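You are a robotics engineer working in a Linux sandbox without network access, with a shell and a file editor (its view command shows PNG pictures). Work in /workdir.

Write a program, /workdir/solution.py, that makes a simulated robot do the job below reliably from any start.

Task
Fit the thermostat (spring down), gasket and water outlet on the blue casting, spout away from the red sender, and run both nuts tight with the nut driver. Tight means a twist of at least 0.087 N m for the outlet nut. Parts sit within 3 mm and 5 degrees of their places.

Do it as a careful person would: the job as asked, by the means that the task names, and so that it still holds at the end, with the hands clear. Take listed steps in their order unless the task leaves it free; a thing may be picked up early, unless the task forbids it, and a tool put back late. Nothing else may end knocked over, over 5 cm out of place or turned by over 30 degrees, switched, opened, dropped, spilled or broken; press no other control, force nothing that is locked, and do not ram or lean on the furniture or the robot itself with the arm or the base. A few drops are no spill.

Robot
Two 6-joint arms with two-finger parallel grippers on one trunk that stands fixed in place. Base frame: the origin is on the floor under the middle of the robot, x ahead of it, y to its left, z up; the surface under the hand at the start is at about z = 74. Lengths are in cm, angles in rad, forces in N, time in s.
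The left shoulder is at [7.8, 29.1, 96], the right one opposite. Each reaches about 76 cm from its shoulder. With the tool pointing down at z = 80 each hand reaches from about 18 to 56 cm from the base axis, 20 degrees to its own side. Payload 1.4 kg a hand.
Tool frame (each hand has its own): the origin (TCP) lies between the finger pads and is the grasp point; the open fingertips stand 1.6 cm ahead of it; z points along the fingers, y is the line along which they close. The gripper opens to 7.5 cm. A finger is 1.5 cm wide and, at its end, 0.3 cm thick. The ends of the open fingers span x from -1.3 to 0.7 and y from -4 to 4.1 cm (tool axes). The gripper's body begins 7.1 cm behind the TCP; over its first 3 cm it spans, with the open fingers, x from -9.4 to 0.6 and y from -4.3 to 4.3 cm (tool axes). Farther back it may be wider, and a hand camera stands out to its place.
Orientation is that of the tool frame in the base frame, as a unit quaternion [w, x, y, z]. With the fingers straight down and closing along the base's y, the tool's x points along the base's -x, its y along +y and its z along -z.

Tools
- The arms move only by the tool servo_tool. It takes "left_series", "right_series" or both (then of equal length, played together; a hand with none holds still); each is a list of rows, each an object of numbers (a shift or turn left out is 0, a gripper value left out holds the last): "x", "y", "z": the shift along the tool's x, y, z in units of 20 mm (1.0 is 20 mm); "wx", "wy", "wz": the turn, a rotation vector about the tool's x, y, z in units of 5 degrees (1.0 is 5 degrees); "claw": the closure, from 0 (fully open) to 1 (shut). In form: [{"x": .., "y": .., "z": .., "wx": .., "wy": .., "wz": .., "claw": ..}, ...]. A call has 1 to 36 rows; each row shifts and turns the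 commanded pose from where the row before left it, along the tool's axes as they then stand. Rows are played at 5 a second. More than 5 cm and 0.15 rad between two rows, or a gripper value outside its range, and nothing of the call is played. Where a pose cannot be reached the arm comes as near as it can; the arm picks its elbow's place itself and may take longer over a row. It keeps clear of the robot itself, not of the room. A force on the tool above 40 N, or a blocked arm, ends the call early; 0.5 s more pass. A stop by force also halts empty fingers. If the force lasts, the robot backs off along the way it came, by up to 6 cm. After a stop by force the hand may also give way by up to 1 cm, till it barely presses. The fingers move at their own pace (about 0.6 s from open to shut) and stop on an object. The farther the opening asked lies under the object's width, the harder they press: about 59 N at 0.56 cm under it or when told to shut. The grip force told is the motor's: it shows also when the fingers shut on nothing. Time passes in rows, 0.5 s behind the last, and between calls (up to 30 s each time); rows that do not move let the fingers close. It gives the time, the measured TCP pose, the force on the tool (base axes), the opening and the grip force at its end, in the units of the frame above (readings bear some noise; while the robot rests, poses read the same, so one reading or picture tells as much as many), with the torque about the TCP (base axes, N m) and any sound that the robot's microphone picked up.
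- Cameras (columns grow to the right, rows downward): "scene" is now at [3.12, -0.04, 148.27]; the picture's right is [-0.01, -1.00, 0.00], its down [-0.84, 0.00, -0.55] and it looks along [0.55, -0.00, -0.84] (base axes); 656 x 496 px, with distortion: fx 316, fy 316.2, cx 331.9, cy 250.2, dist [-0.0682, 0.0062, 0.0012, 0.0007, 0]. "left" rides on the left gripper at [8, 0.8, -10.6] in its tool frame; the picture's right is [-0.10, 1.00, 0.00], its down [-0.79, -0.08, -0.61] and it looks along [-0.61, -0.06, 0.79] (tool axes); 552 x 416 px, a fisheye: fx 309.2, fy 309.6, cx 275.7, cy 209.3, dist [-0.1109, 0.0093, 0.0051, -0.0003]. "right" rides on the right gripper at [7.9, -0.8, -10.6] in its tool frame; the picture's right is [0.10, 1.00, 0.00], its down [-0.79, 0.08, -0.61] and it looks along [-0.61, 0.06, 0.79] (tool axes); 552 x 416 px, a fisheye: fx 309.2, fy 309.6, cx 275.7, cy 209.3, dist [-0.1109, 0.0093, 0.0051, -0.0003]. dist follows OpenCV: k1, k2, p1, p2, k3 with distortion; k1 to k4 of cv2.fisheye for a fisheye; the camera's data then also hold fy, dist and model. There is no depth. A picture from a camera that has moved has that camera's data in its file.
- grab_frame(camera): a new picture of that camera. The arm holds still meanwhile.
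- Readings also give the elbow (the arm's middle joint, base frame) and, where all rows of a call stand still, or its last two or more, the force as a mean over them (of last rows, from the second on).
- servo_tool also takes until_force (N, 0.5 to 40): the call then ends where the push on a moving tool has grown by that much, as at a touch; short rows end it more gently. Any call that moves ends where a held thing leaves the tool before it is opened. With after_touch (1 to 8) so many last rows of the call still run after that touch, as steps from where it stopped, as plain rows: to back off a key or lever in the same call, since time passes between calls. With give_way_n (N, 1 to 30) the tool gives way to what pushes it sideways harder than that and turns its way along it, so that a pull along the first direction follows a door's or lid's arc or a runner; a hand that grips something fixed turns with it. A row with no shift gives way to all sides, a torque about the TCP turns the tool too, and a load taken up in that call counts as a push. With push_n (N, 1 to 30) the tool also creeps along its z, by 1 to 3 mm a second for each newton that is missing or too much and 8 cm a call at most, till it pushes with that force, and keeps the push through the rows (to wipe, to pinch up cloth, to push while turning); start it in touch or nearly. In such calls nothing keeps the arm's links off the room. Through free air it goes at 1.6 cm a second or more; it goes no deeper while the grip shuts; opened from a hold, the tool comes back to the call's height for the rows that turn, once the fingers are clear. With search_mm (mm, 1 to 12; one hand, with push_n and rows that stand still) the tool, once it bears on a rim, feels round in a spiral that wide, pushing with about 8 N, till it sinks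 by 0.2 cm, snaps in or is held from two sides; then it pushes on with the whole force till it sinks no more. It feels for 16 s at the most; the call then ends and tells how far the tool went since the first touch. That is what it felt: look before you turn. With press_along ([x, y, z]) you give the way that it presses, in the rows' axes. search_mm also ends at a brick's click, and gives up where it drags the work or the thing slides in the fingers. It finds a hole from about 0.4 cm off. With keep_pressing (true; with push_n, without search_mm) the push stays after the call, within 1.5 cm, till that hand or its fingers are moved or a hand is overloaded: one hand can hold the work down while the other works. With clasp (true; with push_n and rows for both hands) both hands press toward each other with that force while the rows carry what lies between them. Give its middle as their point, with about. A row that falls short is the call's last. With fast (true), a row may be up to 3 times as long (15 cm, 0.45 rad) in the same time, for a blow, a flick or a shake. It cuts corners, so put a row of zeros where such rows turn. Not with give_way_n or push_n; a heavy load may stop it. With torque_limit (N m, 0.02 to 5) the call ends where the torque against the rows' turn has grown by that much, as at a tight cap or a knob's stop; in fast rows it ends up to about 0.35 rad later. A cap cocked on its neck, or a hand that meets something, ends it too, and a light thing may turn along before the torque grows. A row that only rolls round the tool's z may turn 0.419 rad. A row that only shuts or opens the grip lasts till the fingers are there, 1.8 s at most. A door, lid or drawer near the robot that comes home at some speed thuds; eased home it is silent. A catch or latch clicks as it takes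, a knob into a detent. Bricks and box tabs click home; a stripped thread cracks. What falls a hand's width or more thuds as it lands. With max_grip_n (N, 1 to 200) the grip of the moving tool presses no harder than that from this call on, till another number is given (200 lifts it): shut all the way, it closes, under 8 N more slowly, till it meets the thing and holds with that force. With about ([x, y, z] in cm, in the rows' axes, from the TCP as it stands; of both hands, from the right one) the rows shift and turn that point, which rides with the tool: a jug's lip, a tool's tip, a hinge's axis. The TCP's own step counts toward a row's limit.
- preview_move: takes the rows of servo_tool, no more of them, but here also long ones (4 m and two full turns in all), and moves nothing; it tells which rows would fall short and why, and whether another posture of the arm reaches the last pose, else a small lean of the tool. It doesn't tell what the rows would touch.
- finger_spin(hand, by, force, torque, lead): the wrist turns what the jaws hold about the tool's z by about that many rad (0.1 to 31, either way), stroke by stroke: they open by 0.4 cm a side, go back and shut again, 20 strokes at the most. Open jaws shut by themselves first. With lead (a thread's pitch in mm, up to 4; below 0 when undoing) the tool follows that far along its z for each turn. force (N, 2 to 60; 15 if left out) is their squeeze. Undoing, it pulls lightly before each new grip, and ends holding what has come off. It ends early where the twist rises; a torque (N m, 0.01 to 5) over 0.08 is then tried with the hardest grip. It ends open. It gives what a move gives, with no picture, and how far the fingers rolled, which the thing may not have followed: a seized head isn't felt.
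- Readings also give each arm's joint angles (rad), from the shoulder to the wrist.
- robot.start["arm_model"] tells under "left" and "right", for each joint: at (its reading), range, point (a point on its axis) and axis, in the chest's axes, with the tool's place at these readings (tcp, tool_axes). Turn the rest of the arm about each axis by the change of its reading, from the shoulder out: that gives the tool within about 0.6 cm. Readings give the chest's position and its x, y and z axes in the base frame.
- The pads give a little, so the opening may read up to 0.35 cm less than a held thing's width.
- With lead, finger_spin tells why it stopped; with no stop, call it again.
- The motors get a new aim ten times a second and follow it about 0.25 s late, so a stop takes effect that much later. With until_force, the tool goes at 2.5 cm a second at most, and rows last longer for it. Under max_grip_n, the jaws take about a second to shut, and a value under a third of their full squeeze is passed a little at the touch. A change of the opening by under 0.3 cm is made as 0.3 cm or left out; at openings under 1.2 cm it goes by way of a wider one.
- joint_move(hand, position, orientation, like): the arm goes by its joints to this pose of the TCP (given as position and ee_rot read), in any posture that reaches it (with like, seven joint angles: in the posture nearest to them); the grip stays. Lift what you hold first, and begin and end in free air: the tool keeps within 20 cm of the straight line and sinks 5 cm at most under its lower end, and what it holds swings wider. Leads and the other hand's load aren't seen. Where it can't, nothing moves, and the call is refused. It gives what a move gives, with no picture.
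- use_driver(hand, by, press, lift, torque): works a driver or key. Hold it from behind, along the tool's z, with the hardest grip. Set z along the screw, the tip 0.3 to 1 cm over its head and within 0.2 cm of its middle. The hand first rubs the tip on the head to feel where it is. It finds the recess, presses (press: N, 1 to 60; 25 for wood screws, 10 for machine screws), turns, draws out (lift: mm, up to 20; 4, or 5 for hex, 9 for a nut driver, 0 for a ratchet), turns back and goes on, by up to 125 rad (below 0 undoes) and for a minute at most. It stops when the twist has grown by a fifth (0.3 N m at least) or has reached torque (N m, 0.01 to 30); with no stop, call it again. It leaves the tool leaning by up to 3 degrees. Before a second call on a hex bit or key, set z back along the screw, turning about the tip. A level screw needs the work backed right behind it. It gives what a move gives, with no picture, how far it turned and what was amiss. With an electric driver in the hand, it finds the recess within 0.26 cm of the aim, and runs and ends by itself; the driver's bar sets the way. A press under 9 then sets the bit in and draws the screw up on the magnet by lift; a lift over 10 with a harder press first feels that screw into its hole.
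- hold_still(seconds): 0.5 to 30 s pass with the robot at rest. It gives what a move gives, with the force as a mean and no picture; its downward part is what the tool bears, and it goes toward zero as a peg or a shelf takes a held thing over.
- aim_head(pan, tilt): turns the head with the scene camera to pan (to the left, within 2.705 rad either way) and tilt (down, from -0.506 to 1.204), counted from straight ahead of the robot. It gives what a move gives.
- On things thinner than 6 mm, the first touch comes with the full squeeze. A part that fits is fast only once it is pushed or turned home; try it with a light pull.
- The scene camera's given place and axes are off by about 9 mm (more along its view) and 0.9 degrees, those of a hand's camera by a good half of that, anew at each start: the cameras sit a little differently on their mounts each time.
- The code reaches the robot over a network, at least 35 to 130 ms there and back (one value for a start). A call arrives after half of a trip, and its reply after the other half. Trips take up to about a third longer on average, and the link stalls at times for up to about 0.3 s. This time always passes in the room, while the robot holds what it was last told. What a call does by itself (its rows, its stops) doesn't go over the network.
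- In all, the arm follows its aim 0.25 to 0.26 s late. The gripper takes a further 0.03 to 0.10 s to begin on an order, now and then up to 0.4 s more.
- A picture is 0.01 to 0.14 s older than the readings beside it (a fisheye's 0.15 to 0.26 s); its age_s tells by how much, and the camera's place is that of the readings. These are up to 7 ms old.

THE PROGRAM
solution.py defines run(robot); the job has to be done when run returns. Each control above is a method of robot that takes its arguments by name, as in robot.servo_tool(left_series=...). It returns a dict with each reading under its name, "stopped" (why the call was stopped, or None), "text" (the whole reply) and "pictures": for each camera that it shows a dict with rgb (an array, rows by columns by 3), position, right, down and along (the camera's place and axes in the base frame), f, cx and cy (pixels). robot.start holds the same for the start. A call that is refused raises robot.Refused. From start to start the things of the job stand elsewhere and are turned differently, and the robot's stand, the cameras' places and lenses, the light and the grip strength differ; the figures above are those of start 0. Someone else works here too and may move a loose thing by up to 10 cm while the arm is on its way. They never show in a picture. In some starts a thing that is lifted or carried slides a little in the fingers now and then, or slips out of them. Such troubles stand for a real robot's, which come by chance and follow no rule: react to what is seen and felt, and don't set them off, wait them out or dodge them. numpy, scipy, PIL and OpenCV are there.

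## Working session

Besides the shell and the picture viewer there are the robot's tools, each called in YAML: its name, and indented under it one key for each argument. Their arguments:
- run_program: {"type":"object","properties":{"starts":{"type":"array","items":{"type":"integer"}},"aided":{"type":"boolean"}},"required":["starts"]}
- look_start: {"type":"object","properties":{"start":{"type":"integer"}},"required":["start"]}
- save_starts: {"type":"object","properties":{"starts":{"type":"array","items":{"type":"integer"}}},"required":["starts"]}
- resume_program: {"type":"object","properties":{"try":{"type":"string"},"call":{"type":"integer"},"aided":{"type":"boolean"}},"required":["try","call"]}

Start 0 reads:
time_s: 0.0
left_position: [28.71, 17.16, 98.65]
left_ee_rot: [0.001, 0.003, 1.0, 0.001]
left_ft_force: [-0.7, 0.6, -0.2]
left_torque: [0.0, 0.0, -0.02]
left_opening: 7.49
left_grip_force: 0.0
left_joint angles: [0.443, 0.105, 0.0, 1.688, 1.347, 1.573, 0.438]
left_elbow: [10.31, 27.9, 122.3]
right_position: [27.69, -43.85, 98.4]
right_ee_rot: [0.001, 0.003, 1.0, -0.004]
right_ft_force: [0.9, -0.7, 0.3]
right_torque: [-0.05, -0.03, -0.02]
right_opening: 7.49
right_grip_force: 0.0
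right_joint angles: [-0.485, 0.084, 0.0, 1.723, 1.33, 1.578, -0.478]
right_elbow: [9.69, -32.0, 122.29]
chest position: [-0.0, -0.02, 95.99]
chest axes: [[1.0, 0.0, 0.0], [0.0, 1.0, 0.0], [0.0, 0.0, 1.0]]
head pan, tilt: [-0.005, 0.991]
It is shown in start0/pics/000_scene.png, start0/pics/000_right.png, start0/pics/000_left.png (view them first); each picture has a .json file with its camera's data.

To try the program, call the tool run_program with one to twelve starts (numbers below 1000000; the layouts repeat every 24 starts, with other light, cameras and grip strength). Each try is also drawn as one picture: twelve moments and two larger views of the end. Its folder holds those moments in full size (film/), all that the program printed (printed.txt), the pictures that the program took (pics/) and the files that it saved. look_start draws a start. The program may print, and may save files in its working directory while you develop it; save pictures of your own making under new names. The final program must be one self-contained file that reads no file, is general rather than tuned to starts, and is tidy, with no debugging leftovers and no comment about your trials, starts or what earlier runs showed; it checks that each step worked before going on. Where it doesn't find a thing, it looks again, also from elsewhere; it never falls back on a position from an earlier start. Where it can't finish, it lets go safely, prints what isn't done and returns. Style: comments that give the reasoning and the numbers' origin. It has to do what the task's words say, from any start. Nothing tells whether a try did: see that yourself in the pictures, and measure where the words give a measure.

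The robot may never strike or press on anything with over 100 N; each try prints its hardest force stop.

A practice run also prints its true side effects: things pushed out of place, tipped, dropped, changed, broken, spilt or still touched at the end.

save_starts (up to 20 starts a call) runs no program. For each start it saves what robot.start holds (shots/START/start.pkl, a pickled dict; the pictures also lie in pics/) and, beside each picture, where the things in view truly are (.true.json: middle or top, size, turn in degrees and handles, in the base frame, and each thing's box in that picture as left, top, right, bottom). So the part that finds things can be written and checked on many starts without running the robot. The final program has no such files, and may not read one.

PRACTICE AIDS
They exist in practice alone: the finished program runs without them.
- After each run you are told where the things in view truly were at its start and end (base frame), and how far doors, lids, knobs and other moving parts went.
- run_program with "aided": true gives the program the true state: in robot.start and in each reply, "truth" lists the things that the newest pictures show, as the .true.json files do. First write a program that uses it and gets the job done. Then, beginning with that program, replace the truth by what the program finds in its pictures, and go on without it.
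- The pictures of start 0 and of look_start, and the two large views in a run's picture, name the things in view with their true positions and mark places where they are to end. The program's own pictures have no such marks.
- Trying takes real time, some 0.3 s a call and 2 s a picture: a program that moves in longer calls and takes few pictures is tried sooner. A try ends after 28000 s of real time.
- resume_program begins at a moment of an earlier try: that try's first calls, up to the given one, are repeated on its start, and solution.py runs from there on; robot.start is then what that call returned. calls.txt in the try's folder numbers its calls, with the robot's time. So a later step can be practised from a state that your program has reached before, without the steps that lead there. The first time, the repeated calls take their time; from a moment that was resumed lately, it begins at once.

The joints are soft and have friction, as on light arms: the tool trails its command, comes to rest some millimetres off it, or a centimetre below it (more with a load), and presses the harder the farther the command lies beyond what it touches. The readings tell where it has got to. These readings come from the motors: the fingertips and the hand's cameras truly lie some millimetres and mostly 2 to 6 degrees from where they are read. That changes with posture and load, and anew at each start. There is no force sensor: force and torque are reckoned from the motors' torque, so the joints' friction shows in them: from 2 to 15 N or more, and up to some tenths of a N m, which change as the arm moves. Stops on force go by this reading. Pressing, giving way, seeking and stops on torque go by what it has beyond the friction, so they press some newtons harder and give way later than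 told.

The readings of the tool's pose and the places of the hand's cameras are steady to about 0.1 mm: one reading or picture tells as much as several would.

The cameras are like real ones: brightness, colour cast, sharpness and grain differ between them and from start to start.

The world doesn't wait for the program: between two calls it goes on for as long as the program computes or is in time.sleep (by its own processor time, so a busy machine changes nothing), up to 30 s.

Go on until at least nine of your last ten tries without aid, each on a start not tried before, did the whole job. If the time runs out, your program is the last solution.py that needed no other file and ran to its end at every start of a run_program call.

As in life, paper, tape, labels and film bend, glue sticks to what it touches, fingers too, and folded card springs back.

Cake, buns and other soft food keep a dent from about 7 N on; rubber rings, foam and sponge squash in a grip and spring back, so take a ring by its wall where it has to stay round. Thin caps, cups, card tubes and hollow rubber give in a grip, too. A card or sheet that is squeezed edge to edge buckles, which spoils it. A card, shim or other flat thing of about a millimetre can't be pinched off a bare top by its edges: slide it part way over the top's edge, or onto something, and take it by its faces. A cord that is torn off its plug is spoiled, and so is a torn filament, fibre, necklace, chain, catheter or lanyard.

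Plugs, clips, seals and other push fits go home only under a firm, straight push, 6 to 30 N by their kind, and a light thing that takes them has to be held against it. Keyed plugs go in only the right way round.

```bash
cd /workdir; ls -laR . | head -50; cat start0/pics/*.json; python3 -c "import sys, cv2, numpy, scipy; print(sys.version, cv2.__version__, numpy.__version__, scipy.__version__)"; nproc; free -g
```

```text
.:
total 16
drwxr-xr-x  4 agent agent 4096 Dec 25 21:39 .
drwxr-xr-x 22 root  root  4096 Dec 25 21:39 ..
drwxr-xr-x  2 agent agent 4096 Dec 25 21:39 pics
drwxr-xr-x  3 agent agent 4096 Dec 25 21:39 start0

./pics:
total 8
drwxr-xr-x 2 agent agent 4096 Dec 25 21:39 .
drwxr-xr-x 4 agent agent 4096 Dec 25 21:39 ..

./start0:
total 12
drwxr-xr-x 3 agent agent 4096 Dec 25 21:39 .
drwxr-xr-x 4 agent agent 4096 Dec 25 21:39 ..
drwxr-xr-x 2 agent agent 4096 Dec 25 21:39 pics

./start0/pics:
total 1104
drwxr-xr-x 2 agent agent   4096 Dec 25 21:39 .
drwxr-xr-x 3 agent agent   4096 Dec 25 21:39 ..
-rw-r--r-- 1 agent agent    273 Jan  1  1970 000_left.json
-rw-r--r-- 1 agent agent 328360 Jan  1  1970 000_left.png
-rw-r--r-- 1 agent agent    274 Jan  1  1970 000_right.json
-rw-r--r-- 1 agent agent 304346 Jan  1  1970 000_right.png
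-rw-r--r-- 1 agent agent    271 Jan  1  1970 000_scene.json
-rw-r--r-- 1 agent agent 470864 Jan  1  1970 000_scene.png
{"position": [20.73, 17.97, 109.31], "right": [0.1036, 0.9946, 0.0023], "down": [0.7864, -0.0833, 0.6121], "along": [0.609, -0.0616, -0.7908], "f": 309.2, "cx": 275.7, "cy": 209.3, "fy": 309.6, "dist": [-0.1109, 0.0093, 0.0051, -0.0003], "model": "fisheye", "age_s": 0.205}{"position": [19.7, -44.43, 108.97], "right": [-0.0906, 0.9959, -0.0084], "down": [0.7878, 0.0769, 0.6111], "along": [0.6092, 0.0487, -0.7915], "f": 309.2, "cx": 275.7, "cy": 209.3, "fy": 309.6, "dist": [-0.1109, 0.0093, 0.0051, -0.0003], "model": "fisheye", "age_s": 0.192}{"position": [3.12, -0.04, 148.27], "right": [-0.0052, -1.0, 0.0], "down": [-0.8368, 0.0043, -0.5475], "along": [0.5475, -0.0028, -0.8368], "f": 316.0, "cx": 331.9, "cy": 250.2, "fy": 316.2, "dist": [-0.0682, 0.0062, 0.0012, 0.0007, 0], "model": "radial", "age_s": 0.047}3.13.15 (main, Aug  5 2026, 12:25:43) [GCC 15.3.0] 4.12.0 2.3.5 1.16.1
2
               total        used        free      shared  buff/cache   available
Mem:               3           0           3           0           0           3
Swap:              0           0           0
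```

View /workdir/start0/pics/000_scene.png

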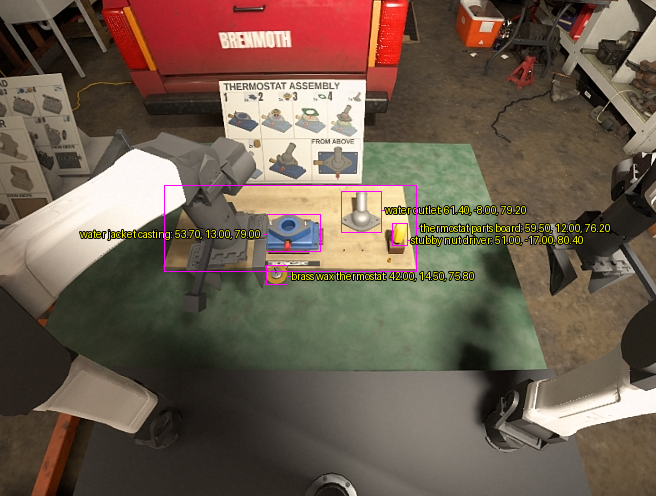

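View /workdir/start0/pics/000_left.png

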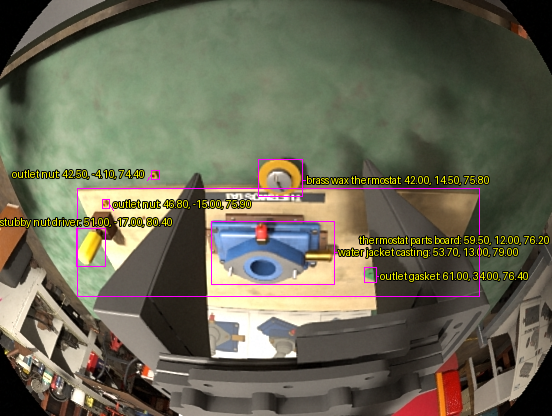

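View /workdir/start0/pics/000_right.png

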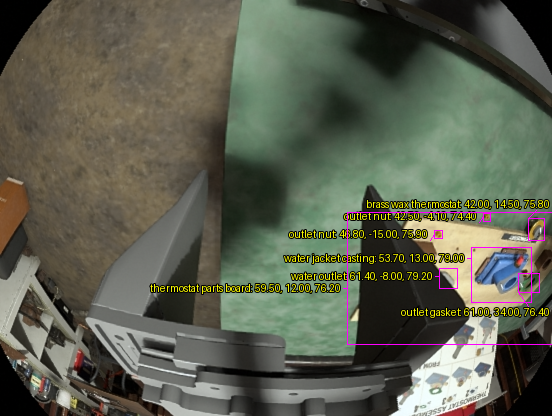

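save_starts:
  starts: [0,1,2,3,4,5,6,7,8,9,10,11,12,13,14,15,16,17,18,19]

```text
shots/0: start.pkl, pics/000_scene.true.json, pics/000_right.true.json, pics/000_left.true.json
shots/1: start.pkl, pics/000_scene.true.json, pics/000_right.true.json, pics/000_left.true.json
shots/2: start.pkl, pics/000_scene.true.json, pics/000_right.true.json, pics/000_left.true.json
shots/3: start.pkl, pics/000_scene.true.json, pics/000_right.true.json, pics/000_left.true.json
shots/4: start.pkl, pics/000_scene.true.json, pics/000_right.true.json, pics/000_left.true.json
shots/5: start.pkl, pics/000_scene.true.json, pics/000_right.true.json, pics/000_left.true.json
shots/6: start.pkl, pics/000_scene.true.json, pics/000_right.true.json, pics/000_left.true.json
shots/7: start.pkl, pics/000_scene.true.json, pics/000_right.true.json, pics/000_left.true.json
shots/8: start.pkl, pics/000_scene.true.json, pics/000_right.true.json, pics/000_left.true.json
shots/9: start.pkl, pics/000_scene.true.json, pics/000_right.true.json, pics/000_left.true.json
shots/10: start.pkl, pics/000_scene.true.json, pics/000_right.true.json, pics/000_left.true.json
shots/11: start.pkl, pics/000_scene.true.json, pics/000_right.true.json, pics/000_left.true.json
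shots/12: start.pkl, pics/000_scene.true.json, pics/000_right.true.json, pics/000_left.true.json
shots/13: start.pkl, pics/000_scene.true.json, pics/000_right.true.json, pics/000_left.true.json
shots/14: start.pkl, pics/000_scene.true.json, pics/000_right.true.json, pics/000_left.true.json
shots/15: start.pkl, pics/000_scene.true.json, pics/000_right.true.json, pics/000_left.true.json
shots/16: start.pkl, pics/000_scene.true.json, pics/000_right.true.json, pics/000_left.true.json
shots/17: start.pkl, pics/000_scene.true.json, pics/000_right.true.json, pics/000_left.true.json
shots/18: start.pkl, pics/000_scene.true.json, pics/000_right.true.json, pics/000_left.true.json
shots/19: start.pkl, pics/000_scene.true.json, pics/000_right.true.json, pics/000_left.true.json
```

look_start:
  start: 1

```text
time_s: 0.0
left_position: [30.44, 13.59, 98.66]
left_ee_rot: [-0.001, 0.003, 1.0, -0.004]
left_ft_force: [-0.4, 0.2, 0.7]
left_torque: [-0.01, -0.02, -0.02]
left_opening: 7.49
left_grip_force: 0.0
left_joint angles: [0.513, 0.225, 0.0, 1.548, 1.367, 1.564, 0.508]
left_elbow: [12.91, 26.09, 121.69]
right_position: [29.69, -15.4, 98.64]
right_ee_rot: [0.002, -0.002, 1.0, 0.003]
right_ft_force: [-0.5, -0.5, 0.2]
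right_torque: [-0.02, -0.03, -0.03]
right_opening: 7.49
right_grip_force: 0.0
right_joint angles: [0.478, 0.164, 0.0, 1.621, 1.349, 1.566, 0.475]
right_elbow: [11.6, -27.11, 122.01]
chest position: [0.01, 0.0, 96.0]
chest axes: [[1.0, -0.0002, 0.0], [0.0002, 1.0, 0.0], [0.0, 0.0, 1.0]]
head pan, tilt: [-0.042, 1.021]
pictures: runs/002_start1/pics/000_scene.png, runs/002_start1/pics/000_right.png, runs/002_start1/pics/000_left.png
```

```bash
cd /workdir; cat shots/0/pics/000_scene.true.json; echo; cat shots/0/pics/000_left.true.json; echo; python3 -c "
import pickle
d=pickle.load(open('shots/0/start.pkl','rb'))
for k,v in d.items():
    if k=='pictures':
        for c,p in v.items(): print(c,{a:(b if a!='rgb' else b.shape) for a,b in p.items()})
    else: print(k,':',v)
"
```

```text
{"time_s": 0.0, "things": [{"name": "brass wax thermostat", "centre": [42.0, 14.5, 75.8], "size": [5.4, 5.4, 3.7], "yaw": -160.0, "tilt": 0, "foot_top_z": [74.0, 77.7], "box": [266, 265, 287, 284]}, {"name": "outlet gasket", "centre": [61.0, 34.0, 76.4], "size": [11.6, 7.4, 0.2], "yaw": -90.0, "tilt": 0, "foot_top_z": [76.3, 76.4]}, {"name": "water outlet", "centre": [61.4, -8.0, 79.2], "size": [11.6, 10.1, 7.5], "yaw": -90.0, "tilt": 0, "foot_top_z": [75.5, 83.0], "box": [341, 191, 381, 232]}, {"name": "outlet nut", "centre": [42.5, -4.1, 74.4], "size": [1.0, 1.2, 0.9], "yaw": -63.0, "tilt": 0, "foot_top_z": [74.0, 74.9]}, {"name": "outlet nut", "centre": [46.8, -15.0, 75.9], "size": [1.0, 1.2, 0.9], "yaw": 66.0, "tilt": 0, "foot_top_z": [75.5, 76.4]}, {"name": "water jacket casting", "centre": [53.7, 13.0, 79.0], "size": [18.0, 10.7, 7.1], "yaw": -90.0, "tilt": 0, "foot_top_z": [75.5, 82.6], "box": [267, 214, 320, 251]}, {"name": "thermostat parts board", "centre": [59.5, 12.0, 76.2], "size":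 [68.0, 30.0, 4.5], "yaw": -90.0, "tilt": 0, "foot_top_z": [74.0, 78.5], "box": [164, 185, 416, 271]}, {"name": "stubby nut driver", "centre": [51.0, -17.0, 80.4], "size": [2.8, 3.2, 9.8], "yaw": -90.0, "tilt": 0, "foot_top_z": [75.5, 85.3], "box": [392, 223, 407, 245]}]}
{"time_s": 0.0, "things": [{"name": "brass wax thermostat", "centre": [42.0, 14.5, 75.8], "size": [5.4, 5.4, 3.7], "yaw": -160.0, "tilt": 0, "foot_top_z": [74.0, 77.7], "box": [258, 159, 302, 196]}, {"name": "outlet gasket", "centre": [61.0, 34.0, 76.4], "size": [11.6, 7.4, 0.2], "yaw": -90.0, "tilt": 0, "foot_top_z": [76.3, 76.4], "box": [364, 267, 376, 282]}, {"name": "water outlet", "centre": [61.4, -8.0, 79.2], "size": [11.6, 10.1, 7.5], "yaw": -90.0, "tilt": 0, "foot_top_z": [75.5, 83.0]}, {"name": "outlet nut", "centre": [42.5, -4.1, 74.4], "size": [1.0, 1.2, 0.9], "yaw": -63.0, "tilt": 0, "foot_top_z": [74.0, 74.9], "box": [151, 170, 159, 179]}, {"name": "outlet nut", "centre": [46.8, -15.0, 75.9], "size": [1.0, 1.2, 0.9], "yaw": 66.0, "tilt": 0, "foot_top_z": [75.5, 76.4], "box": [102, 199, 109, 208]}, {"name": "water jacket casting", "centre": [53.7, 13.0, 79.0], "size": [18.0, 10.7, 7.1], "yaw": -90.0, "tilt": 0, "foot_top_z": [75.5, 82.6], "box": [211, 221, 334, 284]}, {"name": "thermostat parts board", "centre": [59.5, 12.0, 76.2], "size": [68.0, 30.0, 4.5], "yaw": -90.0, "tilt": 0, "foot_top_z": [74.0, 78.5], "box": [77, 188, 479, 296]}, {"name": "stubby nut driver", "centre": [51.0, -17.0, 80.4], "size": [2.8, 3.2, 9.8], "yaw": -90.0, "tilt": 0, "foot_top_z": [75.5, 85.3], "box": [76, 228, 105, 266]}]}
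stopped : None
text : time_s: 0.0
left_position: [28.71, 17.16, 98.65]
left_ee_rot: [0.001, 0.003, 1.0, 0.001]
left_ft_force: [-0.7, 0.6, -0.2]
left_torque: [0.0, 0.0, -0.02]
left_opening: 7.49
left_grip_force: 0.0
left_joint angles: [0.443, 0.105, 0.0, 1.688, 1.347, 1.573, 0.438]
left_elbow: [10.31, 27.9, 122.3]
right_position: [27.69, -43.85, 98.4]
right_ee_rot: [0.001, 0.003, 1.0, -0.004]
right_ft_force: [0.9, -0.7, 0.3]
right_torque: [-0.05, -0.03, -0.02]
right_opening: 7.49
right_grip_force: 0.0
right_joint angles: [-0.485, 0.084, 0.0, 1.723, 1.33, 1.578, -0.478]
right_elbow: [9.69, -32.0, 122.29]
chest position: [-0.0, -0.02, 95.99]
chest axes: [[1.0, 0.0, 0.0], [0.0, 1.0, 0.0], [0.0, 0.0, 1.0]]
head pan, tilt: [-0.005, 0.991]
time_s : 0.0
left_position : [28.71, 17.16, 98.65]
left_ee_rot : [0.001, 0.003, 1.0, 0.001]
left_ft_force : [-0.7, 0.6, -0.2]
left_torque : [0.0, 0.0, -0.02]
left_opening : 7.49
left_grip_force : 0.0
left_joint angles : [0.443, 0.105, 0.0, 1.688, 1.347, 1.573, 0.438]
left_elbow : [10.31, 27.9, 122.3]
right_position : [27.69, -43.85, 98.4]
right_ee_rot : [0.001, 0.003, 1.0, -0.004]
right_ft_force : [0.9, -0.7, 0.3]
right_torque : [-0.05, -0.03, -0.02]
right_opening : 7.49
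right_grip_force : 0.0
right_joint angles : [-0.485, 0.084, 0.0, 1.723, 1.33, 1.578, -0.478]
right_elbow : [9.69, -32.0, 122.29]
chest position : [-0.0, -0.02, 95.99]
chest axes : [[1.0, 0.0, 0.0], [0.0, 1.0, 0.0], [0.0, 0.0, 1.0]]
head pan, tilt : [-0.005, 0.991]
scene {'position': array([ 3.1200e+00, -4.0000e-02,  1.4827e+02]), 'right': array([-0.0052, -1.    ,  0.    ]), 'down': array([-0.8368,  0.0043, -0.5475]), 'along': array([ 0.5475, -0.0028, -0.8368]), 'f': 316.0, 'cx': 331.9, 'cy': 250.2, 'fy': 316.2, 'dist': array([-0.0682,  0.0062,  0.0012,  0.0007,  0.    ]), 'model': 'radial', 'age_s': 0.047, 'rgb': (496, 656, 3)}
right {'position': array([ 19.7 , -44.43, 108.97]), 'right': array([-0.0906,  0.9959, -0.0084]), 'down': array([0.7878, 0.0769, 0.6111]), 'along': array([ 0.6092,  0.0487, -0.7915]), 'f': 309.2, 'cx': 275.7, 'cy': 209.3, 'fy': 309.6, 'dist': array([-0.1109,  0.0093,  0.0051, -0.0003]), 'model': 'fisheye', 'age_s': 0.192, 'rgb': (416, 552, 3)}
left {'position': array([ 20.73,  17.97, 109.31]), 'right': array([0.1036, 0.9946, 0.0023]), 'down': array([ 0.7864, -0.0833,  0.6121]), 'along': array([ 0.609 , -0.0616, -0.7908]), 'f': 309.2, 'cx': 275.7, 'cy': 209.3, 'fy': 309.6, 'dist': array([-0.1109,  0.0093,  0.0051, -0.0003]), 'model': 'fisheye', 'age_s': 0.205, 'rgb': (416, 552, 3)}
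arm_model : {'left': {'at': [0.44401, 0.10524, 0.0, 1.68843, 1.34722, 1.57324, 0.43878], 'range': [[-2.58309, 3.01942], [-1.53589, 2.05949], [0.0, 0.0], [0.03491, 3.05433], [-1.53589, 1.53589], [0.03491, 3.10669], [-2.05949, 2.05949]], 'point': [[6.0, 30.0, -4.09], [7.81, 29.14, 0.0], [7.81, 29.14, 0.0], [10.31, 27.95, 26.25], [33.09, 17.11, 26.69], [36.66, 15.42, 19.29], [33.1, 17.12, 15.76]], 'axis': [[0.0, 0.0, -1.0], [0.4295, 0.9031, 0.0], [0.0, 0.0, 0.0], [0.4295, 0.9031, 0.0], [0.4295, 0.9031, 0.0], [0.9031, -0.4295, 0.0007], [-0.0017, -0.0019, 1.0]], 'slides': [False, False, False, False, False, False, False], 'tcp': [28.72, 17.17, 2.65], 'tool_axes': [[-1.0, 0.0051, -0.0017], [0.0051, 1.0, 0.0019], [0.0017, 0.0019, -1.0]]}, 'right': {'at': [-0.48485, 0.08343, 0.0, 1.72281, 1.32994, 1.5783, -0.47892], 'range': [[-2.58309, 3.01942], [-1.53589, 2.05949], [0.0, 0.0], [0.03491, 3.05433], [-1.53589, 1.53589], [0.03491, 3.10669], [-2.05949, 2.05949]], 'point': [[6.0, -30.0, -4.09], [7.77, -30.93, 0.0], [7.77, -30.93, 0.0], [9.72, -31.96, 26.31], [32.04, -43.71, 26.42], [35.56, -45.57, 19.05], [32.07, -43.76, 15.5]], 'axis': [[0.0, 0.0, 1.0], [0.466, 0.8848, 0.0], [0.0, 0.0, 0.0], [0.466, 0.8848, 0.0], [0.466, 0.8848, 0.0], [-0.8848, 0.466, -0.0053], [0.0012, -0.0091, -1.0]], 'slides': [False, False, False, False, False, False, False], 'tcp': [27.69, -43.86, 2.39], 'tool_axes': [[-1.0, 0.0059, -0.0013], [0.0059, 0.9999, -0.0091], [0.0012, -0.0091, -1.0]]}}
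```

View /workdir/runs/002_start1/pics/000_scene.png

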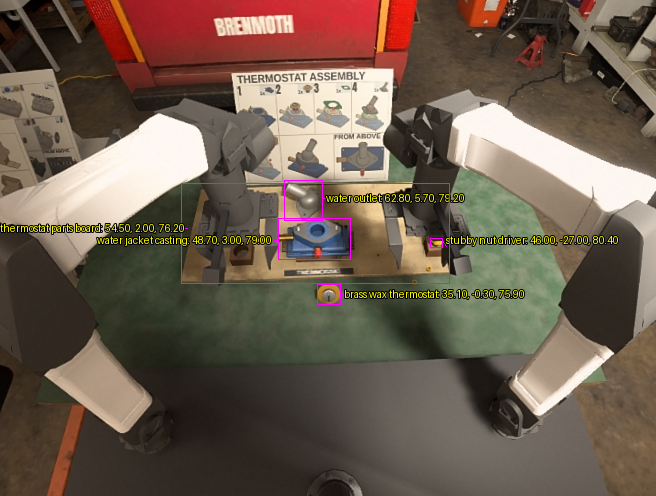

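save_starts:
  starts: [20,21,22,23,24,25,26,27,48,49]

```text
shots/20: start.pkl, pics/000_scene.true.json, pics/000_right.true.json, pics/000_left.true.json
shots/21: start.pkl, pics/000_scene.true.json, pics/000_right.true.json, pics/000_left.true.json
shots/22: start.pkl, pics/000_scene.true.json, pics/000_right.true.json, pics/000_left.true.json
shots/23: start.pkl, pics/000_scene.true.json, pics/000_right.true.json, pics/000_left.true.json
shots/24: start.pkl, pics/000_scene.true.json, pics/000_right.true.json, pics/000_left.true.json
shots/25: start.pkl, pics/000_scene.true.json, pics/000_right.true.json, pics/000_left.true.json
shots/26: start.pkl, pics/000_scene.true.json, pics/000_right.true.json, pics/000_left.true.json
shots/27: start.pkl, pics/000_scene.true.json, pics/000_right.true.json, pics/000_left.true.json
shots/48: start.pkl, pics/000_scene.true.json, pics/000_right.true.json, pics/000_left.true.json
shots/49: start.pkl, pics/000_scene.true.json, pics/000_right.true.json, pics/000_left.true.json
```

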